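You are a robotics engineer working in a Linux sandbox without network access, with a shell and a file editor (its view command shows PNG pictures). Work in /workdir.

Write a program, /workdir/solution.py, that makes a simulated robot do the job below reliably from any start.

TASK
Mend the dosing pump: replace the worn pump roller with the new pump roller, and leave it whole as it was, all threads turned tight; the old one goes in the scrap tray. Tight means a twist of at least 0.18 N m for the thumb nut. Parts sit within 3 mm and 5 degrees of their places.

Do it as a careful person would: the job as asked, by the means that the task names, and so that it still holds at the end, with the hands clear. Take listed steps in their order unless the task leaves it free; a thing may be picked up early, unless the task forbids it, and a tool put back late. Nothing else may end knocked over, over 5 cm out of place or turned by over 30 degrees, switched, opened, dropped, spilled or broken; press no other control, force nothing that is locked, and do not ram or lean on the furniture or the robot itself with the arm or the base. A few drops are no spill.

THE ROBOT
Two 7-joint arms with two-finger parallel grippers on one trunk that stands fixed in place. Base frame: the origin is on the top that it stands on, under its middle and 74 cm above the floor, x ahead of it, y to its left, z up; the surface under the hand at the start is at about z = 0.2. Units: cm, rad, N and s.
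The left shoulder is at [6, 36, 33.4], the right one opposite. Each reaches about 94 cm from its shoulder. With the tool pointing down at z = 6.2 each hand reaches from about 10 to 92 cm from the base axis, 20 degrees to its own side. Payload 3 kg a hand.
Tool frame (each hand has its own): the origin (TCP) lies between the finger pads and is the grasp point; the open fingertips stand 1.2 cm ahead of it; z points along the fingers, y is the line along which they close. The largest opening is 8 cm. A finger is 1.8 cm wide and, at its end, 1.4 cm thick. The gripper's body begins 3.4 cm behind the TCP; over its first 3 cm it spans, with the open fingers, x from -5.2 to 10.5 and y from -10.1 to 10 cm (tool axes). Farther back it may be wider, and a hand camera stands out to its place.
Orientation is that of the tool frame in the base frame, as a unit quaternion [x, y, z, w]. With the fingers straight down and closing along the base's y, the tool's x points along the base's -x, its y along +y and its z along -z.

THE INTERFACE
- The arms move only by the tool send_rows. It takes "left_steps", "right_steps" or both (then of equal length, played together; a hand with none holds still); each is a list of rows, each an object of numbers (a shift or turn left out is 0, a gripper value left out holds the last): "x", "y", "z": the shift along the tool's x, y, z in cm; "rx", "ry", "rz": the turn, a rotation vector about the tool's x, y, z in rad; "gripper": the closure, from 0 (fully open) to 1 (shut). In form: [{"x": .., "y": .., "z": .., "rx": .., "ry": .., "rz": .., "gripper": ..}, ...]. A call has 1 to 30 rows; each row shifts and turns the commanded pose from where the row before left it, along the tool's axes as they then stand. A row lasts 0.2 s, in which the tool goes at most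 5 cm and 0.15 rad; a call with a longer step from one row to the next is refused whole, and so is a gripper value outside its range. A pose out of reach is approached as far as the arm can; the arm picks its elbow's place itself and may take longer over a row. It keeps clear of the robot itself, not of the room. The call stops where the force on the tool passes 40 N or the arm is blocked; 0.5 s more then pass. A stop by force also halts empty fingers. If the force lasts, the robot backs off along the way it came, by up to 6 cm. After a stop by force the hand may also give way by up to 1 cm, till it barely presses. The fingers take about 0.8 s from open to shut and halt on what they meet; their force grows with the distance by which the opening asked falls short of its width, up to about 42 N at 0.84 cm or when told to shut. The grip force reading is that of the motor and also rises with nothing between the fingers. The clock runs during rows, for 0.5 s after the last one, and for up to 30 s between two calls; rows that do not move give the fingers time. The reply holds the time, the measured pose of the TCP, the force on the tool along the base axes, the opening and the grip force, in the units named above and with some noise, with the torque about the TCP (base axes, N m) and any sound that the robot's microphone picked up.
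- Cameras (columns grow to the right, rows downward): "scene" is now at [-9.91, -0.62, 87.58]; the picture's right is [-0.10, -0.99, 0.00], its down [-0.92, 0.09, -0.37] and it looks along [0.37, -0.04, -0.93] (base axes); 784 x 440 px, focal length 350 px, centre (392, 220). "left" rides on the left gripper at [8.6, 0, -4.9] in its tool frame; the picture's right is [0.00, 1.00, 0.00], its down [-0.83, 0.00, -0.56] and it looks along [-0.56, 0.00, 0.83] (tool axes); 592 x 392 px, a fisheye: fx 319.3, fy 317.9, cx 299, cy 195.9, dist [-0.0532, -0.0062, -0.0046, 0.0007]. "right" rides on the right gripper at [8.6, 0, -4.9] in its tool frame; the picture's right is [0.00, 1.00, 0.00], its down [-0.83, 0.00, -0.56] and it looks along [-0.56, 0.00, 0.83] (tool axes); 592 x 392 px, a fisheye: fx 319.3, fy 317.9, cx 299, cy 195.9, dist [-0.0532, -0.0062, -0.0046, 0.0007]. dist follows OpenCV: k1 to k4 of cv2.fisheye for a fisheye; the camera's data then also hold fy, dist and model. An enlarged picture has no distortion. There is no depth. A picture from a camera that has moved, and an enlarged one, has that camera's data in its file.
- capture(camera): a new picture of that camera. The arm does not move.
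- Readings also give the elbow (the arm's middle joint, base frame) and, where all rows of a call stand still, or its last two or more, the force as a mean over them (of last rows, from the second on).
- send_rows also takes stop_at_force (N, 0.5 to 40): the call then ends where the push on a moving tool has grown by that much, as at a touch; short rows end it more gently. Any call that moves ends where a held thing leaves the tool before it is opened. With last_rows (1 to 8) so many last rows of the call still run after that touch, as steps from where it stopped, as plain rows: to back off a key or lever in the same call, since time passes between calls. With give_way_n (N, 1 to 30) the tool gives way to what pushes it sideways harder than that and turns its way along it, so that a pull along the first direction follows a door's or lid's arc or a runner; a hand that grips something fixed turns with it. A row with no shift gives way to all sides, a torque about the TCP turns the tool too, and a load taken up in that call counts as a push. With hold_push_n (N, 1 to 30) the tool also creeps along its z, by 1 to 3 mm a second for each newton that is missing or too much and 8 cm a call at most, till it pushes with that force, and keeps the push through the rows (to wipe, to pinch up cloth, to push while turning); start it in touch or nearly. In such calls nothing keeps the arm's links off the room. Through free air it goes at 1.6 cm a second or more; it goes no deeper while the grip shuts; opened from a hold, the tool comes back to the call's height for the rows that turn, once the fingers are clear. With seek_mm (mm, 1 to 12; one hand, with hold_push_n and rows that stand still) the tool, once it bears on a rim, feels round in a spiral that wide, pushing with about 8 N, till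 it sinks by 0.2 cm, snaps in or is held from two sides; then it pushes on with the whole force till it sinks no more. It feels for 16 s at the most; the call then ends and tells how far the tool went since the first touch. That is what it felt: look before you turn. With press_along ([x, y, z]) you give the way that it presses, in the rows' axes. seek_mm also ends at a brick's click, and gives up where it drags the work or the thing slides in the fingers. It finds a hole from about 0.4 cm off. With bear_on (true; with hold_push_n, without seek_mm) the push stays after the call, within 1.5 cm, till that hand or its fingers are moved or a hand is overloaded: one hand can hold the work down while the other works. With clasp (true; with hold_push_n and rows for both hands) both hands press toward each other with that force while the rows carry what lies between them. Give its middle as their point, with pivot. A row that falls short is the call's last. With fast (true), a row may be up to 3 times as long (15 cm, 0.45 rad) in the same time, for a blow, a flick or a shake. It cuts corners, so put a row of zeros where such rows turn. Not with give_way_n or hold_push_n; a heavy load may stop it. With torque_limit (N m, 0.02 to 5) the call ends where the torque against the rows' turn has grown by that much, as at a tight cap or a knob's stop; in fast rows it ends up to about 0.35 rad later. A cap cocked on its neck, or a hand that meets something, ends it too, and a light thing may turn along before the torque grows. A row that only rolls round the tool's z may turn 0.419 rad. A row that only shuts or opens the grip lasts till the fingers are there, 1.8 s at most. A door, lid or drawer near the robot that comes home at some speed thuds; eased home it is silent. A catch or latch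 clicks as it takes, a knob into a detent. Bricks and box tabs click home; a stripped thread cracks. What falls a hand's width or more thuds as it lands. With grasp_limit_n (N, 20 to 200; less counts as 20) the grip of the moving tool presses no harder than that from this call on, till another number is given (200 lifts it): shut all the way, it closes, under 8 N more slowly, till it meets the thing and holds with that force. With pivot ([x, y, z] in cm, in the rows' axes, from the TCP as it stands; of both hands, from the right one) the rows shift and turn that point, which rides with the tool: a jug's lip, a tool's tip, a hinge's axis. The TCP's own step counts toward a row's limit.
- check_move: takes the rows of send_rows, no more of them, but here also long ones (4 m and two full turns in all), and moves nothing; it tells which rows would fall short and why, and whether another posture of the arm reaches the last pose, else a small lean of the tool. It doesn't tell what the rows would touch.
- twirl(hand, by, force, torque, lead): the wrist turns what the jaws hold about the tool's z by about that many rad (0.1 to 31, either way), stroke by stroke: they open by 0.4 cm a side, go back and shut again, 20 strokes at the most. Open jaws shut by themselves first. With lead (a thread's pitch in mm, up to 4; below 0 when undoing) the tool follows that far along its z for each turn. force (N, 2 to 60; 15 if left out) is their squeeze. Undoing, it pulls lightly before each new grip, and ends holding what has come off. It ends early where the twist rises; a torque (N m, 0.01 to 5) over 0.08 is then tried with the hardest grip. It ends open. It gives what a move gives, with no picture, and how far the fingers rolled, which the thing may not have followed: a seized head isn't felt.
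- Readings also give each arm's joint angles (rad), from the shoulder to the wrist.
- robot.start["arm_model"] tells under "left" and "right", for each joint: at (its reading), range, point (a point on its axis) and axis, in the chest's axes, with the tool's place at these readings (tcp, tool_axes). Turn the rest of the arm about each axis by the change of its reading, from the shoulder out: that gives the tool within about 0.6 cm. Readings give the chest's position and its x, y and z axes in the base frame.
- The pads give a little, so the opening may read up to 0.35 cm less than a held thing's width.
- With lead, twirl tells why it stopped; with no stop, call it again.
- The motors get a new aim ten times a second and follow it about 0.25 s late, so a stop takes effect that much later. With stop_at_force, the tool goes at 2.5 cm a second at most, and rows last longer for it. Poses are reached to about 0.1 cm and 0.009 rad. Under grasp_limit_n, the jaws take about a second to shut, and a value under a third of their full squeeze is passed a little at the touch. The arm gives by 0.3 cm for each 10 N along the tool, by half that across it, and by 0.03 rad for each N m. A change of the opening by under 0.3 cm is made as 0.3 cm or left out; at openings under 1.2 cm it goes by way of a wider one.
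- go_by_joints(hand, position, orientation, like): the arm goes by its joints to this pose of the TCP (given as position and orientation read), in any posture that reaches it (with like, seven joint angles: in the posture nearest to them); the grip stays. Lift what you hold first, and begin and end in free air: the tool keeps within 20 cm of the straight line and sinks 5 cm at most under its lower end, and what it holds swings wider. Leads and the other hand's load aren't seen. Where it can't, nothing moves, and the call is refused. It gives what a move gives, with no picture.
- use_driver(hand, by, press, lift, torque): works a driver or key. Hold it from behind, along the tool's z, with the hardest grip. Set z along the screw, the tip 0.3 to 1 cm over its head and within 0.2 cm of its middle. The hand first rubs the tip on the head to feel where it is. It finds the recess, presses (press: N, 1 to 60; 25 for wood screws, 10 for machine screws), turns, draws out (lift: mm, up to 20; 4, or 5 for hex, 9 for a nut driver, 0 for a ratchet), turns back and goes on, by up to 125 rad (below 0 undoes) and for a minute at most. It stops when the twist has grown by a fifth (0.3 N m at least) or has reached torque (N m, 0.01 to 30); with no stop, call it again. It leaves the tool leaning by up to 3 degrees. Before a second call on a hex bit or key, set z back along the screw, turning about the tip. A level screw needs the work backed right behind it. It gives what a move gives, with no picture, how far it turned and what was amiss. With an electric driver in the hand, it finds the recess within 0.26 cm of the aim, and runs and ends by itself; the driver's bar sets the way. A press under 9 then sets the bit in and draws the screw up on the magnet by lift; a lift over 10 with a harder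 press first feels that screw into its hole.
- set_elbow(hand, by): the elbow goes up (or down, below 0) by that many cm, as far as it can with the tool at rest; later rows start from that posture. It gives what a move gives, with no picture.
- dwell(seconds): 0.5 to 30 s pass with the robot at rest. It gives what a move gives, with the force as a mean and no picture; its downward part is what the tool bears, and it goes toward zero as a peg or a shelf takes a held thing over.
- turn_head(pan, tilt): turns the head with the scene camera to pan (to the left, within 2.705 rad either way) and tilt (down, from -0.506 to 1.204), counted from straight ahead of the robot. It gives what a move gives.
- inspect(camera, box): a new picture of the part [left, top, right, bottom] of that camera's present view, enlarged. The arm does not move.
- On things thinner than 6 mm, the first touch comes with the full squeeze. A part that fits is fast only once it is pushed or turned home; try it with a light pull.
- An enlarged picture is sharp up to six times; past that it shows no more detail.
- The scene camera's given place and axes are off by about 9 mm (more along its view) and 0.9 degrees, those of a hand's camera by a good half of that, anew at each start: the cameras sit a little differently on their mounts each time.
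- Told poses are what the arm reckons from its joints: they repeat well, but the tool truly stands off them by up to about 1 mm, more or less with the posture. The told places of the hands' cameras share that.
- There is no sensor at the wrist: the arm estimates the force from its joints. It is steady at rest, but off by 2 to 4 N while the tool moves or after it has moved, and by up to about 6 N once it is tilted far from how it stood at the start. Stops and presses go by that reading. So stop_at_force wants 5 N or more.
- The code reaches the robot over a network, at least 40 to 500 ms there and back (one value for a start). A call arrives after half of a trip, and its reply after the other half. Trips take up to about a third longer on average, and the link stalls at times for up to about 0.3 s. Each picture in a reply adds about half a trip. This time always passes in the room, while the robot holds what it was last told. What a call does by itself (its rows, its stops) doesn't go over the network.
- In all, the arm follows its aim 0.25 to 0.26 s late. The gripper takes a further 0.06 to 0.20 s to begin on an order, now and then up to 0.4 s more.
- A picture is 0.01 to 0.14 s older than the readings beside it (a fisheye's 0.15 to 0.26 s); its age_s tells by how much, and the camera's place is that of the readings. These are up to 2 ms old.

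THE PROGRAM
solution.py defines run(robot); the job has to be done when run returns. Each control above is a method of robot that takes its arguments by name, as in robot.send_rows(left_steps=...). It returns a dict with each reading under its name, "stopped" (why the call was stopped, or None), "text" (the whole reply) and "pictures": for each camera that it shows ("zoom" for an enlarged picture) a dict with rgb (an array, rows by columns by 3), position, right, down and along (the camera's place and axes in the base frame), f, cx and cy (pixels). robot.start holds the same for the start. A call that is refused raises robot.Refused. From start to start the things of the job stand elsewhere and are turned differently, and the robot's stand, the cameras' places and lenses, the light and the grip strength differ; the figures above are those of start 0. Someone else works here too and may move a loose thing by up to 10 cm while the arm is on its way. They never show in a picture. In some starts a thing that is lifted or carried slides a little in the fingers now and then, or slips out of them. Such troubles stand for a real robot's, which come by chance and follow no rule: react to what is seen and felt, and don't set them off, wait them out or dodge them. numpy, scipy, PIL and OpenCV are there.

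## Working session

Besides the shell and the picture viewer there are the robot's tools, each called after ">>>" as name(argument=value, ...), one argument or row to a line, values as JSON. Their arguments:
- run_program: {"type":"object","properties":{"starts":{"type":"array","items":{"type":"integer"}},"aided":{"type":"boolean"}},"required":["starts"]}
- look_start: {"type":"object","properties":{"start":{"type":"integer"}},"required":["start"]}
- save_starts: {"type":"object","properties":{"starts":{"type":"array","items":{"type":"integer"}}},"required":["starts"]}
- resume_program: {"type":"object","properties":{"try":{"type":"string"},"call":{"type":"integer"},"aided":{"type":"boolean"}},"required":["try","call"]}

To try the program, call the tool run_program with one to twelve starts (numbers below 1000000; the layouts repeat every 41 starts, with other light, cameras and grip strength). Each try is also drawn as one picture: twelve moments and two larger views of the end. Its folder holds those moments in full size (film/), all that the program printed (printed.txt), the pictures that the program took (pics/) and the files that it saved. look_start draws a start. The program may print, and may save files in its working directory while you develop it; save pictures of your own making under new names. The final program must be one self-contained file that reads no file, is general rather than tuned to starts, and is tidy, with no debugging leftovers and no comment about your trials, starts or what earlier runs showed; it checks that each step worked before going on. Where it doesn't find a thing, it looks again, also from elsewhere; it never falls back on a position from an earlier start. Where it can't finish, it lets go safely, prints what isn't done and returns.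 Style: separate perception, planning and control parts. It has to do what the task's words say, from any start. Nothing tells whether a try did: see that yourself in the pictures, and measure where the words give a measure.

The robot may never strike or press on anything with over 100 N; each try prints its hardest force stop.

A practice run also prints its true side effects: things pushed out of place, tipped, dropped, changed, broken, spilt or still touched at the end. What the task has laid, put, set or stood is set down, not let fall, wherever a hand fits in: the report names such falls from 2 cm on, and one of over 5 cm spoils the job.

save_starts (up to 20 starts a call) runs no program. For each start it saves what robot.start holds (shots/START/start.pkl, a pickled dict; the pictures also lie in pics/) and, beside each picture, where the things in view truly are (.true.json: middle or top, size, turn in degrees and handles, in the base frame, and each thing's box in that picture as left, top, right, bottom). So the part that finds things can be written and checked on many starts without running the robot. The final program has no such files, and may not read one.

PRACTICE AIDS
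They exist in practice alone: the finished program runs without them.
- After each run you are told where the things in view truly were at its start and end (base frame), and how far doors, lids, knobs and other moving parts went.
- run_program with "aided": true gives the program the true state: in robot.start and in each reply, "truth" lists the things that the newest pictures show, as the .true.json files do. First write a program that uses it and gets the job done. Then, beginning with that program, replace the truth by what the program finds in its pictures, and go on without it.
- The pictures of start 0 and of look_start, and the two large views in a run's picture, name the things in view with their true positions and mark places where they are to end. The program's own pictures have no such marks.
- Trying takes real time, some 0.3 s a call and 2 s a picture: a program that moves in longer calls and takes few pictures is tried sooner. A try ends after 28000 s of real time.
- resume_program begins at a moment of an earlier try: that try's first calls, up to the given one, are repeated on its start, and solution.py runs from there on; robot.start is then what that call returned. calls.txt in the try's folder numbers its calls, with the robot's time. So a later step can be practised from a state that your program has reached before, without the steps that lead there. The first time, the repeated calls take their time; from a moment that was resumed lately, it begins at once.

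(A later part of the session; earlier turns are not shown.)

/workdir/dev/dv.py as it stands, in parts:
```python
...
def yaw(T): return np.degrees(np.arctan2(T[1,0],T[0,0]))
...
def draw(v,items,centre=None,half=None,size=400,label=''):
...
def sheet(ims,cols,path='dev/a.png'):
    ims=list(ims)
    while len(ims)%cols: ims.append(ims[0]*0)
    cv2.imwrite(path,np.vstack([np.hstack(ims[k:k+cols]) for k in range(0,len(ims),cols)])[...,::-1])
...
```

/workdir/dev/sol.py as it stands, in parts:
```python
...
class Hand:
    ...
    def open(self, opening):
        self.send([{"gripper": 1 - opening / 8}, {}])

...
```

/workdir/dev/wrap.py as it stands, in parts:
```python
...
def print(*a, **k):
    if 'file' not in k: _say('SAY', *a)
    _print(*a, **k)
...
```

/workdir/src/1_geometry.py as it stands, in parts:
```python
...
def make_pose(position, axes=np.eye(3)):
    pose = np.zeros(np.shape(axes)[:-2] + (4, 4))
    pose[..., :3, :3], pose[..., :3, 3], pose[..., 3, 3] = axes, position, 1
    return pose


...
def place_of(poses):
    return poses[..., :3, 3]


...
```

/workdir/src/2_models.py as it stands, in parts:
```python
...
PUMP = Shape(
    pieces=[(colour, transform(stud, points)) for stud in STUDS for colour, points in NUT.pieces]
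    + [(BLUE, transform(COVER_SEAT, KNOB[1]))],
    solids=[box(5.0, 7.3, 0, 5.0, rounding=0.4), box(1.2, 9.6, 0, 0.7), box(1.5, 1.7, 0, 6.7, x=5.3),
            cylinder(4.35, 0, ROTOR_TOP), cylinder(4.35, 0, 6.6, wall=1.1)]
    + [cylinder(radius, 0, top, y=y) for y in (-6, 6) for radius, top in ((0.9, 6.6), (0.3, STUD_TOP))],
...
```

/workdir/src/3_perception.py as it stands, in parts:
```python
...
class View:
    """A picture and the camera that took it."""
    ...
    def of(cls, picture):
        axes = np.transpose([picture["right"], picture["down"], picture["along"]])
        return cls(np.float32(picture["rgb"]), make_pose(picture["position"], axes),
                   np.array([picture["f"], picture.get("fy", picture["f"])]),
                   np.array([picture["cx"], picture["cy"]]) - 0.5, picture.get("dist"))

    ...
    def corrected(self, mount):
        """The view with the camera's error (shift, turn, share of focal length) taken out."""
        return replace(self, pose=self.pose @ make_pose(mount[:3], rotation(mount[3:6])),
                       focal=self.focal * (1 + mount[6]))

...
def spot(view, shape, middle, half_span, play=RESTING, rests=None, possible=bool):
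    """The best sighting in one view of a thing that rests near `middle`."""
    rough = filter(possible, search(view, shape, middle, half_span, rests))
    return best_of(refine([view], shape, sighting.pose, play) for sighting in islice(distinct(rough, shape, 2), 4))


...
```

```bash
cd /workdir && tail -c +29001 src/5_control.py; cat dev/wrap.py dev/build.sh dev/ed.py dev/dv.py
```

```text
o(stance.pose[2, 3] + HOVER)
                return goal
        raise Setback(f"there is no way to put the {thing.name} down")

    def let_go(self):
        """Puts down whatever is still held, as gently as can be."""
        for hand in self.mover.hands:
            with suppress(Setback):
                if hand.load:
                    self.put(hand, self.halfway)
            with suppress(Setback):
                if hand.load:
                    hand.follow([shift(z=-hand.pose[2, 3]) @ hand.pose], pace=0.3, stop_at_force=TOUCH)
                    hand.release()


class Repair:
    """The job, step by step."""

    def __init__(self, robot):
        self.scene = Scene()
        self.mover = Mover(robot, self.scene)
        self.scout = Scout(robot, self.scene, self.mover)
        self.fitter = Fitter(self.scout)
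        self.pin = None                        # the seat of the roller that is changed

    def look_round(self):
        persist(self.scout.find_pump)
        persist(self.scout.survey_pump)
        persist(self.scout.locate, self.scene.tray)
        persist(self.scout.locate, self.scene.new_roller)

    def take_off_the_nuts(self):
        for nut in self.scene.nuts:
            self.fitter.bring(nut, Aside(self.scout))

    def take_off_the_cover(self):
        self.fitter.bring(self.scene.cover, Aside(self.scout))

    def scrap_the_worn_roller(self):
        self.pin = persist(self.scout.find_worn_roller)
        self.fitter.bring(self.scene.worn_roller, IntoTray(self.scout))

    def fit_the_new_roller(self):
        self.fitter.bring(self.scene.new_roller, OntoSeat(self.scout, self.pin, NEW_ROLLER.height))

    def put_the_cover_back(self):
        seat = self.scene.pump.pose @ COVER_SEAT
        self.fitter.bring(self.scene.cover, OntoSeat(self.scout, seat, STUD_TOP - COVER_SEAT[2, 3]))

    def screw_the_nuts_tight(self):
        for nut, stud in zip(self.scene.nuts, STUDS):
            self.fitter.bring(nut, OntoStud(self.scout, self.scene.pump.pose @ stud))

    def carry_out(self):
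        steps = [self.look_round, self.take_off_the_nuts, self.take_off_the_cover, self.scrap_the_worn_roller,
                 self.fit_the_new_roller, self.put_the_cover_back, self.screw_the_nuts_tight]
        try:
            while steps:
                steps[0]()
                print(f"Done: {steps.pop(0).__name__.replace('_', ' ')}.")
        except Setback as setback:
            print(f"Giving up, as {setback}.")
        finally:
            self.fitter.let_go()
            for hand in self.mover.hands:
                with suppress(Setback):
                    self.mover.withdraw(hand)
            if steps:
                print(f"Not done: {', '.join(step.__name__.replace('_', ' ') for step in steps)}.")


def persist(step, *arguments):
    """Runs a step, and again if it meets a setback."""
    for _ in range(2):
        try:
            return step(*arguments)
        except Setback as setback:
            print(f"Trying again, as {setback}.")
    return step(*arguments)


def run(robot):
    Repair(robot).carry_out()


# ---------------- development wrapper ----------------
import sys as _sys, pickle as _pickle, time as _time, traceback as _tb
np.set_printoptions(precision=2, suppress=True, linewidth=200)
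_LOG = []; _ST = {'t': 0, 'truth': [], 'tag': ''}
_NAMES = {'first thumb nut': 'thumb nut', 'second thumb nut': 'thumb nut', 'cover': 'pump cover', 'new roller': 'pump roller', 'worn roller': 'worn pump roller', 'scrap tray': 'doser scrap'}
_OUT = None
def _say(*a):
    print(f"[{_ST['t']:.0f}]", *a, file=_OUT, flush=True)
def _err(thing, pose):
    if pose is None: return 'None'
    mid = thing.shape.middle_at(pose); s = f'{mid} lean {np.degrees(lean_of(pose)):.1f}'
    ts = [x for x in _ST['truth'] if x['name'] == _NAMES.get(thing.name)]
    if ts:
        x = min(ts, key=lambda x: norm(mid - x.get('centre', x.get('top'))))
        s += f" ERR {mid - x.get('centre', x.get('top'))} truetilt {x.get('tilt')}"
        if thing.name == 'cover': s += f" yawerr {(np.degrees(np.arctan2(pose[1,0],pose[0,0])) - x['yaw']) % 180 - 90:.1f}"
    return s
class _Robot:
    def __init__(s, r): s.r = r; s.start = r.start; s.Refused = r.Refused; s.n = 0
    def __getattr__(s, name):
        def f(**k):
            s.n += 1
            try: r = getattr(s.r, name)(**k)
            except s.Refused as e:
                _say('   REFUSED', name, e, {a: b for a, b in k.items() if 'steps' not in a}); raise
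            _ST['t'] = r.get('time_s', _ST['t'])
            if r.get('pictures'):
                t = r.get('truth', []); _ST['truth'] = t['things'] if isinstance(t, dict) else t
                for cam, p in r['pictures'].items():
                    p = dict(p); p['png'] = cv2.imencode('.jpg', p.pop('rgb'), [1, 97, cv2.IMWRITE_JPEG_SAMPLING_FACTOR, cv2.IMWRITE_JPEG_SAMPLING_FACTOR_444])[1]
                    _LOG.append(dict(tag=_ST['tag'], cam=k.get('camera'), pic=p, truth=_ST['truth'], mount={h.side: h.mount for h in _ST['job'].mover.hands}, head_error=_ST['job'].scout.head_error))
                    _say(f'   .pic {len(_LOG)-1} {cam}')
            side = k.get('hand') or ('left' if 'left_steps' in k else 'right' if 'right_steps' in k else None)
            if side and side + '_position' in r:
                g = lambda n: np.array(r[side + '_' + n])
                _say(f"   .{s.n} {name} {side[0]} {len(k.get(side + '_steps', []))}", {a: (round(b, 2) if isinstance(b, float) else b) for a, b in k.items() if a not in ('hand', 'position', 'orientation', 'like') and 'steps' not in a}, g('position'), 'F', g('ft_force'), 'Mz', g('moment')[2], 'w', g('width'), 'q', g('joint angles'), r.get('fingers rolled', ''), ('STOP ' + r['stopped']) if r['stopped'] else '', r['text'].split('\n')[-1] if 'seek_mm' in k else '')
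            if name == 'check_move' and 'fall short' in r['text']: _say('   check_move:', r['text'][:200])
            return r
        return f
def _trace(cls, name, show):
    old = getattr(cls, name)
    def new(self, *a, **k):
        t0 = _time.process_time(); out = old(self, *a, **k)
        s = show(self, out, *a, **k)
        if s is not None: _say(f'{name}: {s} (pic {len(_LOG)-1}, cpu {_time.process_time()-t0:.1f})')
        return out
    setattr(cls, name, new)
_refine = refine
def refine(*a, **k):
    out = _refine(*a, **k); _ST['score'] = out.score; return out
_trace(Scout, 'examine', lambda s, o, h, t, g: f"{t.name} {o} sc {_ST['score']:.2f} {_err(t, t.pose)}")
_trace(Scout, 'confirm', lambda s, o, h, t: f"{t.name} {o} sc {_ST['score']:.2f} {_err(t, make_pose(o) @ t.pose)}")
_trace(Scout, 'check_load', lambda s, o, h: f"{h.load.name} sc {_ST['score']:.2f} held {place_of(h.held)} {np.degrees(np.arctan2(h.held[0,2], -h.held[2,2])):.1f} {_err(h.load, h.pose @ h.held)}")
_trace(Scout, 'survey_pump', lambda s, o: f"{s.mover.hands[0].side} {s.mover.hands[0].mount} {s.scene.middle} head {s.head_error} leaflet {place_of(s.scene.leaflet.pose)} bare {(s.scene.bare > 2).sum()}")
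_trace(Scout, 'sightings', lambda s, o, v, t, p, h: f"{t.name} at {p} " + ' '.join(f'{x.score:.2f}{t.shape.middle_at(x.pose).round(1)}' for x in islice(distinct(o, t.shape), 3)) if h > 5 else None)
_trace(Fitter, 'plan_pick', lambda s, o, h, t, g: f"{t.name} {h.side} {type(g).__name__} " + (f"cost {o[0].cost:.1f} slant {np.degrees(np.arctan2(-o[1][0,2], -o[1][2,2])):.0f}" if o else 'none'))
_trace(Planner, 'joint_way', lambda s, o, g, r: f"{o and len(o)} from {s.posture} to {g}")
_print = print
def print(*a, **k):
    if 'file' not in k: _say('SAY', *a)
    _print(*a, **k)
def _main(robot):
    _ST['job'] = Repair(robot); _ST['job'].carry_out()
def run(robot):
    global _OUT
    _OUT = open('out.txt', 'w')
    try: _main(_Robot(robot))
    except Exception: _tb.print_exc(file=_OUT); _print('EXCEPTION')
    _OUT.close(); _pickle.dump(_LOG, open('log.pkl', 'wb'))
cd /workdir; cat src/[1-5]_*.py > dev/sol.py
if [ "$1" = final ]; then cp dev/sol.py solution.py; elif [ "$1" = dev ]; then cat dev/sol.py dev/wrap.py $2 > solution.py; fi
python -m pyflakes dev/sol.py 2>/dev/null || python -m py_compile dev/sol.py
def edit(p,*pairs):
    s=open(p).read()
    for pair in pairs:
        if len(pair)==2:
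            a,b=pair; assert s.count(a)>=1,('missing',a); s=s.replace(a,b)
        else:
            a,z,b=pair; i=s.index(a); j=s.index(z,i) if z else len(s); s=s[:i]+b+s[j:]
    open(p,'w').write(s)
G,M,V,P,C=['/workdir/src/'+n+'.py' for n in('1_geometry','2_models','3_perception','4_planning','5_control')]
import sys,json,pickle,time,glob; sys.path.insert(0,'dev')
from sol import *
np.set_printoptions(precision=2,suppress=True,linewidth=170)
def yaw(T): return np.degrees(np.arctan2(T[1,0],T[0,0]))
def shot(s):
    d=pickle.load(open(f'shots/{s}/start.pkl','rb'))
    t=sum((json.load(open(f'shots/{s}/pics/000_{c}.true.json'))['things'] for c in('scene','left','right')),[])
    return d,(lambda n:[x for x in t if x['name']==n])
def draw(v,items,centre=None,half=None,size=400,label=''):
    if centre is None:
        px=v.project(transform(items[0][1],items[0][0].points)); centre=(px.min(0)+px.max(0))/2; half=half or np.ptp(px,axis=0).max()*0.75
    k=size/2/half; M=np.array([[k,0,size/2-k*centre[0]],[0,k,size/2-k*centre[1]]])
    im=np.uint8(cv2.warpAffine(v.rgb,M,(size,size),flags=cv2.INTER_CUBIC).clip(0,255)).copy()
    for (sh,T),col in zip(items,[(255,0,255),(0,255,0),(0,255,255),(255,128,0)]*9):
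        for p in outline(v,sh,T).pixels: cv2.circle(im,tuple(np.rint(M@[*p,1]).astype(int).tolist()),1,col,-1)
    cv2.putText(im,str(label),(4,16),0,0.5,(255,0,0),2)
    return im
def sheet(ims,cols,path='dev/a.png'):
    ims=list(ims)
    while len(ims)%cols: ims.append(ims[0]*0)
    cv2.imwrite(path,np.vstack([np.hstack(ims[k:k+cols]) for k in range(0,len(ims),cols)])[...,::-1])
def tr(e,name):
    t=e['truth']; t=t['things'] if isinstance(t,dict) else t
    return [x for x in t if x['name']==name]
```

```bash
cd /workdir && ls runs/008_start0 runs/008_start0/film; grep -v "   \." runs/008_start0/out.txt | cut -c1-220 | head -90
```

```text
runs/008_start0:
calls.txt
film
film.png
log.pkl
out.txt
pics
printed.txt
solution.py

runs/008_start0/film:
00_0s.png
01_20s.png
02_51s.png
03_72s.png
04_99s.png
05_200s.png
06_431s.png
07_603s.png
08_747s.png
09_920s.png
10_1192s.png
11_1413s.png
[47] SAY Trying again, as the views of the pump do not agree.
[68] survey_pump: right [-0.24 -0.3   1.33 -0.   -0.    0.01  0.  ] [25.99 10.54  0.21] head [ 0.12 -0.73 -0.  ] leaflet [39.86  9.46  0.2 ] bare 412 (pic 11, cpu 4.1)
[72] sightings: scrap tray at [25.99 10.54  0.21] 0.34[19.6 -8.   1.3] (pic 12, cpu 0.1)
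[72] sightings: scrap tray at [25.99 10.54  0.21] 0.60[19.3 -7.6  1.2] (pic 13, cpu 0.1)
[72] joint_way: 6 from [ 1.15  0.21  0.08  2.39 -0.03  0.54 -1.36] to [ 1.84  0.37 -0.87  2.49 -2.51 -0.49 -1.4 ] (pic 13, cpu 0.1)
[87] examine: scrap tray True sc 0.88 [19.41 -8.1   1.34] lean 0.0 ERR [-0.19  0.1   0.74] truetilt None (pic 15, cpu 0.5)
[89] sightings: new roller at [25.99 10.54  0.21]  (pic 16, cpu 0.4)
[89] sightings: new roller at [25.99 10.54  0.21] 0.77[17.3 14.6  1.3] 0.76[25.6  2.1  1.2] 0.31[26.3 -0.5  1.2] (pic 17, cpu 0.6)
[89] joint_way: 5 from [ 2.06  0.5  -1.16  2.55 -2.22 -0.58 -0.4 ] to [ 1.41  0.34 -0.05  2.33  0.04  0.47  0.8 ] (pic 17, cpu 0.2)
[107] examine: new roller True sc 0.87 [17.1  14.61  1.28] lean 9.4 ERR [-0.    0.11 -0.02] truetilt 10 (pic 19, cpu 0.9)
[107] SAY Done: look round.
[116] examine: first thumb nut True sc 0.95 [26.02 16.54  9.08] lean 0.0 ERR [ 0.02  0.04 -0.02] truetilt 0 (pic 21, cpu 0.5)
[116] plan_pick: first thumb nut right Aside cost 0.3 slant -0 (pic 21, cpu 0.7)
[122] confirm: first thumb nut [-0.05  0.08  0.  ] sc 0.93 [25.97 16.61  9.08] lean 0.0 ERR [-0.03  0.11 -0.02] truetilt 0 (pic 22, cpu 0.0)
[309] check_load: first thumb nut sc 0.67 held [0.16 0.01 3.09] -1.2 [25.95 16.59 10.22] lean 1.2 ERR [-0.05  0.09  0.02] truetilt 1 (pic 23, cpu 0.0)
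[312] check_load: first thumb nut sc 0.67 held [0.23 0.02 3.06] -1.2 [25.96 16.65 12.37] lean 1.2 ERR [-0.04  0.15  0.07] truetilt 1 (pic 24, cpu 0.0)
[318] check_load: first thumb nut sc 0.71 held [ 0.22 -0.    3.05] -0.8 [28.96 27.1   5.27] lean 0.5 ERR [-0.04  0.1   0.07] truetilt 1 (pic 27, cpu 0.0)
[337] examine: first thumb nut True sc 0.94 [29.03 26.95  2.02] lean 0.0 ERR [0.03 0.05 0.02] truetilt 0 (pic 29, cpu 0.7)
[347] examine: second thumb nut True sc 0.89 [25.98  4.53  9.09] lean 0.0 ERR [-0.02  0.03 -0.01] truetilt 0 (pic 31, cpu 0.4)
[347] plan_pick: second thumb nut right Aside cost 0.9 slant -0 (pic 31, cpu 0.7)
[353] confirm: second thumb nut [-0.02  0.04  0.  ] sc 0.93 [25.97  4.57  9.09] lean 0.0 ERR [-0.03  0.07 -0.01] truetilt 0 (pic 32, cpu 0.0)
[543] check_load: second thumb nut sc 0.67 held [0.1  0.01 3.14] -0.1 [26.    4.53 10.19] lean 0.9 ERR [-0.    0.03 -0.01] truetilt 1 (pic 33, cpu 0.1)
[546] check_load: second thumb nut sc 0.70 held [0.09 0.04 3.12] 0.1 [25.99  4.54 12.28] lean 0.7 ERR [-0.01  0.04  0.08] truetilt 1 (pic 34, cpu 0.0)
[553] check_load: second thumb nut sc 0.74 held [0.09 0.01 3.13] 0.3 [11.02  9.03  5.25] lean 0.5 ERR [0.02 0.03 0.05] truetilt 1 (pic 38, cpu 0.0)
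[573] joint_way: 2 from [-0.67 -0.12  2.15  2.55  0.2   0.54 -0.  ] to [ 0.19  0.5   1.16  2.49 -0.86  0.62  0.75] (pic 39, cpu 0.0)
[577] examine: second thumb nut True sc 0.88 [10.91  9.09  1.75] lean 0.0 ERR [ 0.01 -0.01 -0.05] truetilt 0 (pic 40, cpu 0.9)
[577] SAY Done: take off the nuts.
[581] joint_way: 2 from [-0.06  0.38  1.22  2.34 -0.54  0.74  1.02] to [ 1.09  0.12  0.08  2.37 -0.02  0.65  0.65] (pic 40, cpu 0.0)
[590] examine: cover True sc 0.71 [25.99 10.54  8.6 ] lean 0.0 ERR [-0.01  0.04 -0.  ] truetilt 0 yawerr -0.2 (pic 42, cpu 0.4)
[590] plan_pick: cover right Aside cost 0.6 slant -0 (pic 42, cpu 0.6)
[598] confirm: cover [0.01 0.04 0.  ] sc 0.74 [26.   10.58  8.6 ] lean 0.0 ERR [ 0.    0.08 -0.  ] truetilt 0 yawerr -0.2 (pic 43, cpu 0.0)
[603] check_load: cover sc 0.48 held [-0.04  0.04  3.45] 0.1 [26.03 10.57  8.62] lean 0.2 ERR [ 0.03 -0.03  0.02] truetilt 0 yawerr 0.0 (pic 44, cpu 0.0)
[606] check_load: cover sc 0.48 held [-0.    0.04  3.45] -1.7 [26.06 10.64 11.78] lean 2.0 ERR [ 0.06  0.04 -0.02] truetilt 0 yawerr 0.1 (pic 45, cpu 0.0)
[606] joint_way: 4 from [ 1.09  0.22  0.07  2.37 -0.02  0.56  1.18] to [ 1.44  0.47  0.03  2.21 -0.01  0.44 -0.35] (pic 49, cpu 0.3)
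[613]    REFUSED go_by_joints it found no way there; nothing moved {'hand': 'right', 'position': [11.039900487405987, 19.445370096407053, 6.860810555718793], 'orientation': [0.7937632953649981, -0.6080446948879362, -0.01
[613] SAY Trying again, as the robot refused go_by_joints: it found no way there; nothing moved.
[613] sightings: first thumb nut at [29.03 26.95  0.22]  (pic 52, cpu 0.1)
[613] joint_way: 2 from [ 1.59  0.12 -0.33  2.4   0.18  0.15 -0.15] to [ 1.3   0.48  0.17  2.2  -0.16  0.44 -0.25] (pic 53, cpu 0.0)
[617]    REFUSED go_by_joints it found no way there; nothing moved {'hand': 'right', 'position': [11.040144330004903, 19.44542889991547, 6.860754432858663], 'orientation': [0.7937632955089865, -0.6080446946971474, -0.011
[617] SAY Trying again, as the robot refused go_by_joints: it found no way there; nothing moved.
[617] sightings: new roller at [17.28 14.61  0.2 ] 0.53[18.7 27.1  1.2] (pic 55, cpu 0.5)
[617] sightings: first thumb nut at [29.03 26.95  0.22]  (pic 56, cpu 0.2)
[617] sightings: second thumb nut at [10.91  9.09 -0.05]  (pic 57, cpu 0.1)
[622] check_load: cover sc 0.63 held [-0.09  0.03  3.45] -2.3 [10.91 18.11  5.24] lean 0.4 ERR [-0.09  0.11  0.04] truetilt 2 yawerr -0.1 (pic 58, cpu 0.0)
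[634] joint_way: 5 from [ 1.19  0.37  0.27  2.26 -0.19  0.52 -0.48] to [ 1.43  0.34 -0.03  2.27  0.02  0.53  1.65] (pic 59, cpu 0.5)
[643] examine: cover True sc 0.74 [11.07 18.01  1.78] lean 0.0 ERR [-0.03  0.11 -0.02] truetilt 0 yawerr 0.1 (pic 60, cpu 1.3)
[643] plan_pick: cover right Aside cost 3.1 slant -0 (pic 60, cpu 0.4)
[645] joint_way: 5 from [ 1.44  0.35 -0.03  2.27  0.02  0.53  1.65] to [ 1.21  0.47  0.24  2.23 -0.24  0.47 -0.45] (pic 60, cpu 0.1)
[653] confirm: cover [-0.01  0.02  0.  ] sc 0.87 [11.06 18.03  1.78] lean 0.0 ERR [-0.04  0.13 -0.02] truetilt 0 yawerr 0.1 (pic 61, cpu 0.0)
[659] check_load: cover sc 0.61 held [ 0.01 -0.03  3.41] -3.1 [11.01 18.09  1.83] lean 2.7 ERR [0.01 0.19 0.03] truetilt 0 yawerr 0.3 (pic 62, cpu 0.0)
[662] check_load: cover sc 0.59 held [ 0.01 -0.02  3.42] -3.4 [11.03 18.1   5.04] lean 3.1 ERR [-0.07  0.2   0.04] truetilt 0 yawerr 0.3 (pic 63, cpu 0.0)
[662] sightings: new roller at [18.72 25.98  1.19]  (pic 65, cpu 0.4)
[662] sightings: second thumb nut at [10.91  9.09 -0.05]  (pic 67, cpu 0.1)
[666] check_load: cover sc 0.59 held [ 0.05 -0.01  3.41] -3.6 [10.93 17.97  5.16] lean 0.5 ERR [-0.07  0.17 -0.04] truetilt 3 yawerr 0.3 (pic 68, cpu 0.0)
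[678] joint_way: 5 from [ 1.13  0.38  0.33  2.25 -0.24  0.52 -0.45] to [ 1.43  0.34 -0.03  2.27  0.02  0.53  1.65] (pic 69, cpu 0.1)
[687] examine: cover True sc 0.73 [11.06 17.95  1.76] lean 0.0 ERR [-0.04  0.05 -0.04] truetilt 0 yawerr -0.4 (pic 70, cpu 0.8)
[687] SAY Done: take off the cover.
[699] examine: worn roller True sc 0.81 [23.79 10.56  6.91] lean 0.0 ERR [-0.01  0.06  0.01] truetilt 0 (pic 73, cpu 0.3)
[706] examine: worn roller True sc 0.86 [23.79 10.54  6.92] lean 0.0 ERR [-0.01  0.04  0.02] truetilt 0 (pic 75, cpu 0.8)
[706] plan_pick: worn roller right IntoTray cost 2.1 slant -0 (pic 75, cpu 1.4)
[712] confirm: worn roller [0. 0. 0.] sc 0.79 [23.79 10.54  6.92] lean 0.0 ERR [-0.01  0.04  0.02] truetilt 0 (pic 76, cpu 0.0)
[719] check_load: worn roller sc 0.59 held [0.   0.01 2.28] 1.6 [23.81 10.55  6.95] lean 1.7 ERR [0.01 0.05 0.05] truetilt 0 (pic 77, cpu 0.0)
[723] check_load: worn roller sc 0.86 held [ 0.04 -0.01  2.28] -1.6 [23.82 10.53 10.13] lean 1.5 ERR [0.02 0.03 0.03] truetilt 0 (pic 78, cpu 0.0)
[723] joint_way: 6 from [ 0.99  0.25  0.2   2.41 -0.1   0.49 -1.41] to [ 0.41  0.36  0.87  2.5   2.51 -0.48 -1.85] (pic 78, cpu 0.1)
[739] examine: scrap tray True sc 0.79 [19.43 -8.09  1.29] lean 0.0 ERR [-0.17  0.11  0.69] truetilt None (pic 80, cpu 0.6)
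[745] check_load: worn roller sc 0.56 held [0.02 0.   2.32] -0.4 [19.43 -8.03  4.92] lean 0.8 ERR [ 0.03 -0.03  0.02] truetilt 1 (pic 81, cpu 0.0)
[761] examine: worn roller True sc 0.72 [19.41 -7.98  1.72] lean 0.0 ERR [0.01 0.02 0.02] truetilt 0 (pic 83, cpu 0.5)
[761] joint_way: 6 from [ 0.62  0.3   0.6   2.46  2.76 -0.46 -0.27] to [-0.46 -0.4   0.    2.25  0.    1.29 -0.8 ] (pic 83, cpu 0.1)
[773] sightings: scrap tray at [19.43 -8.09  0.2 ] 0.83[19.7 -8.5  1.2] (pic 84, cpu 0.1)
[773] sightings: scrap tray at [19.43 -8.09  0.2 ] 0.95[19.3 -7.6  1.2] (pic 85, cpu 0.1)
[773] sightings: scrap tray at [37.43 -8.09  0.2 ] 0.41[19.2 -7.6  1.2] (pic 86, cpu 0.1)
[773] sightings: scrap tray at [28.43  7.5   0.2 ] 0.66[19.2 -7.6  1.2] (pic 87, cpu 0.1)
[773] sightings: scrap tray at [10.43  7.5   0.2 ] 0.94[19.3 -7.6  1.2] (pic 88, cpu 0.1)
[773] sightings: scrap tray at [ 1.43 -8.09  0.2 ] 0.31[19.4 -7.4  1.3] (pic 89, cpu 0.1)
[773] sightings: scrap tray at [ 10.43 -23.68   0.2 ] 0.56[19.5 -7.5  1.2] (pic 90, cpu 0.1)
[773] sightings: scrap tray at [ 28.43 -23.68   0.2 ] 0.93[19.2 -7.6  1.2] (pic 91, cpu 0.1)
[786] sightings: scrap tray at [37.43 -8.09  0.2 ]  (pic 92, cpu 0.1)
[792] sightings: scrap tray at [10.43  7.5   0.2 ]  (pic 93, cpu 0.0)
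[792] joint_way: 4 from [ 0.58 -0.21  0.81  2.58  0.23  0.72 -1.67] to [ 0.87 -1.04  0.91  3.01  0.86  1.12 -1.9 ] (pic 93, cpu 0.4)
[799] sightings: scrap tray at [ 1.43 -8.09  0.2 ]  (pic 94, cpu 0.0)
[799] joint_way: 8 from [ 0.81 -1.1   0.97  3.    0.92  1.18 -1.94] to [ 0.53 -0.34  0.56  2.91 -2.8  -0.55 -0.55] (pic 94, cpu 0.4)
[814] sightings: scrap tray at [ 10.43 -23.68   0.2 ]  (pic 95, cpu 0.1)
[814] joint_way: 8 from [ 0.52 -0.34  0.56  2.91 -2.8  -0.55 -0.55] to [-0.38 -1.36  1.09  3.02  1.07  1.42  0.25] (pic 95, cpu 0.2)
[827] sightings: scrap tray at [ 28.43 -23.68   0.2 ]  (pic 96, cpu 0.0)
[827] SAY Trying again, as the scrap tray is not to be found.
[832] joint_way: 2 from [-0.09 -1.26  1.65  2.87  1.56  1.25 -0.07] to [-0.03 -0.31  1.41  2.94  0.9   0.4   0.25] (pic 96, cpu 0.0)
[841] examine: worn roller True sc 0.61 [19.42 -7.98  1.72] lean 0.0 ERR [0.02 0.02 0.02] truetilt 0 (pic 98, cpu 0.6)
[842] sightings: scrap tray at [19.43 -8.09  0.2 ]  (pic 99, cpu 0.1)
[842] sightings: scrap tray at [19.43 -8.09  0.2 ]  (pic 100, cpu 0.1)
[842] sightings: scrap tray at [37.43 -8.09  0.2 ]  (pic 101, cpu 0.1)
```

View /workdir/start0/pics/000_scene.png

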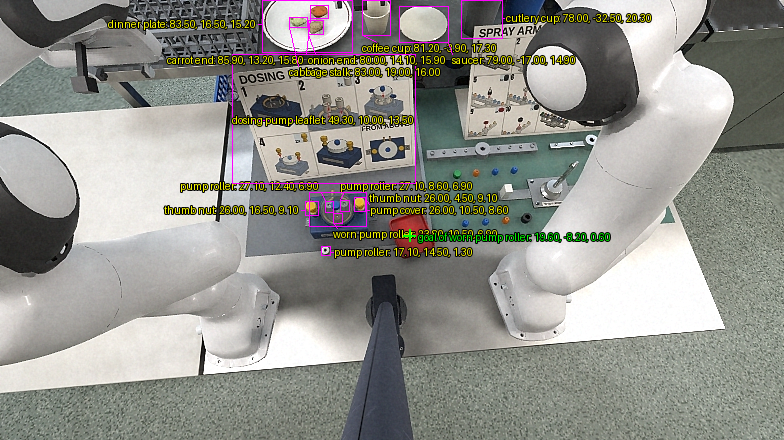

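```bash
cd /workdir && cat >> dev/dv.py <<'E'
def load(run):
    L=pickle.load(open(glob.glob(f'runs/{run}*/log.pkl')[0] if '_' not in str(run) else f'runs/{run}/log.pkl','rb'))
    return L
def view(e,raw=False,L=None):
    p=dict(e['pic']); p['rgb']=cv2.imdecode(p['png'],1); v=View.of(p)
    if raw: return v
    if e['cam']=='scene': return replace(v,pose=make_pose(-e['head_error'])@v.pose)
    m=(L[-1] if L else e)['mount'][e['cam']]
    return v if m is None else v.corrected(m)
E
cat > dev/t6.py <<'E'
from dv import *
L=load('008')
ims=[]
for i in range(0,12):
    e=L[i]; v=view(e,True)
    s=spot(v,PUMP,np.array([26.1,9.8,0.2]),4)
    print(i,e['cam'],round(s.score,2),place_of(s.pose),yaw(s.pose),v.eye)
    ims.append(draw(v,[(PUMP,s.pose)],size=330,label=i))
sheet(ims,4)
E
python dev/t6.py; sed -n 1,40p runs/008_start0/out.txt | cut -c1-200
```

```text
0 scene 0.85 [26.17  9.46  0.19] 178.76755651285762 [-9.91 -0.62 87.58]
1 scene 0.85 [26.14  9.8   0.19] 178.8360762368941 [-9.88  1.7  87.75]
2 right 0.37 [25.86 10.62  0.21] 4.427403600094331 [18.63  5.24 22.32]
3 right 0.45 [25.71 10.61  0.21] -0.23720051288194383 [28.29  1.25 22.32]
4 right 0.23 [30.57  8.06  0.2 ] 127.38905905626339 [28.33  7.59 18.61]
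5 right 0.45 [26.25 10.04  0.2 ] 0.7079765731075894 [28.48 19.55 18.46]
6 right 0.38 [26.39 10.49  0.2 ] -3.014948684734486 [22.85 12.8  18.  ]
7 right 0.37 [26.3  10.9   0.21] 6.677287724425807 [17.75 11.79 22.28]
8 right 0.5 [26.   11.17  0.21] 2.9266566779084533 [21.8   2.09 22.28]
9 right 0.46 [25.71 11.1   0.2 ] 0.13795862436449885 [28.3  -0.34 18.53]
10 right 0.3 [25.84  9.81  0.21] -4.155079211902247 [29.49 12.42 18.48]
11 right 0.32 [26.15  9.73  0.2 ] 178.62565033714264 [30.12  7.22 18.01]
[0]    .pic 0 zoom
[5]    .3 send_rows l 14 {} [37.34 65.93 42.34] F [ 1.8 -1.6 -0.6] Mz 0.08 w 7.99 q [-0.43 -0.42 -0.28  2.25 -0.11  1.3  -0.7 ]   
[8]    .pic 1 scene
[20]    .8 send_rows r 28 {} [26.11  9.46 17.38] F [ 0.4 -0.2  0.1] Mz 0.08 w 7.99 q [ 0.75  0.11  0.4   2.4  -0.07  0.64  0.68]   
[21]    .pic 2 right
[24]    .12 send_rows r 11 {} [26.12  9.48 17.37] F [ 0.   1.1 -0.5] Mz 0.03 w 7.99 q [ 0.65  0.12  0.5   2.4  -0.09  0.64 -0.61]   
[26]    .pic 3 right
[31]    .16 send_rows r 21 {} [24.1   0.07 13.64] F [ 0.1 -0.7  0.1] Mz -0.02 w 7.99 q [ 0.65 -0.03  0.46  2.72  0.04  0.45 -3.12]   
[32]    .pic 4 right
[35]    .20 send_rows r 7 {} [24.2  12.06 13.51] F [ 0.3 -0.7 -0.3] Mz -0.08 w 7.99 q [ 0.75  0.26  0.45  2.35 -0.2   0.57 -2.84]   
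[36]    .pic 5 right
[44]    .24 send_rows r 30 {} [27.9   7.92 13.59] F [-1.1 -0.3 -0.2] Mz 0.0 w 7.99 q [ 1.2   0.18 -0.09  2.42  0.01  0.56  0.77]   
[46]    .25 send_rows r 9 {} [28.99  6.67 13.01] F [-0.2 -1.2 -0.3] Mz -0.04 w 7.99 q [ 1.27  0.18 -0.19  2.45  0.07  0.52  1.81]   
[47]    .pic 6 right
[47] SAY Trying again, as the views of the pump do not agree.
[51]    .29 send_rows r 7 {} [26.06  9.55 17.41] F [-0.2 -0.9  0.2] Mz -0.03 w 7.99 q [ 1.27  0.1  -0.12  2.4   0.02  0.64  1.41]   
[52]    .pic 7 right
[56]    .33 send_rows r 11 {} [26.14  9.42 17.35] F [ 0.3 -0.8  0.9] Mz -0.16 w 7.99 q [ 1.16  0.1  -0.    2.4   0.    0.64  0.11]   
[57]    .pic 8 right
[60]    .37 send_rows r 10 {} [24.02  7.02 13.59] F [-0.3 -0.6  0.3] Mz 0.1 w 7.99 q [ 1.22  0.12 -0.05  2.51  0.01  0.51 -0.93]   
[61]    .pic 9 right
[64]    .41 send_rows r 6 {} [23.39 18.39 13.57] F [-0.6 -0.4 -0.8] Mz 0.05 w 7.99 q [ 1.22  0.36  0.04  2.14 -0.02  0.65 -1.08]   
[65]    .pic 10 right
[67]    .45 send_rows r 4 {} [22.71 11.46 13.14] F [ 0.7  0.7 -0.2] Mz -0.09 w 7.99 q [ 1.15  0.21  0.08  2.39 -0.03  0.53 -1.37]   
[68]    .pic 11 right
[68] survey_pump: right [-0.24 -0.3   1.33 -0.   -0.    0.01  0.  ] [25.99 10.54  0.21] head [ 0.12 -0.73 -0.  ] leaflet [39.86  9.46  0.2 ] bare 412 (pic 11, cpu 4.1)
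[72]    .pic 12 right
[72] sightings: scrap tray at [25.99 10.54  0.21] 0.34[19.6 -8.   1.3] (pic 12, cpu 0.1)
[72]    .pic 13 zoom
[72] sightings: scrap tray at [25.99 10.54  0.21] 0.60[19.3 -7.6  1.2] (pic 13, cpu 0.1)
[72] joint_way: 6 from [ 1.15  0.21  0.08  2.39 -0.03  0.54 -1.36] to [ 1.84  0.37 -0.87  2.49 -2.51 -0.49 -1.4 ] (pic 13, cpu 0.1)
[74]    .51 go_by_joints r 0 {} [27.1  14.27 15.45] F [ 0.3  0.5 -1.2] Mz -0.14 w 7.99 q [ 1.28  0.22 -0.11  2.38 -0.55  0.33 -1.36]   
[76]    .52 go_by_joints r 0 {} [27.19 16.13 17.59] F [ 0.1  1.4 -1. ] Mz -0.13 w 7.99 q [ 1.44  0.22 -0.33  2.37 -1.05  0.12 -1.37]   
[78]    .53 go_by_joints r 0 {} [24.8  14.74 18.19] F [0.9 2.2 1.2] Mz 0.01 w 7.99 q [ 1.62  0.22 -0.58  2.37 -1.55 -0.09 -1.38]   
[79]    .54 go_by_joints r 0 {} [22.77  9.13 17.62] F [0.3 0.5 0.2] Mz -0.14 w 7.99 q [ 1.81  0.22 -0.83  2.36 -2.03 -0.3  -1.4 ]   
[80]    .55 go_by_joints r 0 {} [23.45 -0.27 17.7 ] F [-0.2  1.1  0.1] Mz -0.06 w 7.99 q [ 2.05  0.24 -1.14  2.37 -2.48 -0.53 -1.47]   
[82]    .56 go_by_joints r 0 {} [19.24 -7.62  9.36] F [ 0.5 -1.   0.7] Mz 0.07 w 7.99 q [ 1.82  0.36 -0.84  2.49 -2.52 -0.48 -1.38]   
[83]    .pic 14 right
[86]    .60 send_rows r 11 {} [19.49 -8.18  9.46] F [ 0.1 -0.5  0.1] Mz 0.01 w 7.99 q [ 2.06  0.5  -1.16  2.55 -2.22 -0.58 -0.4 ]   
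[87]    .pic 15 right
```

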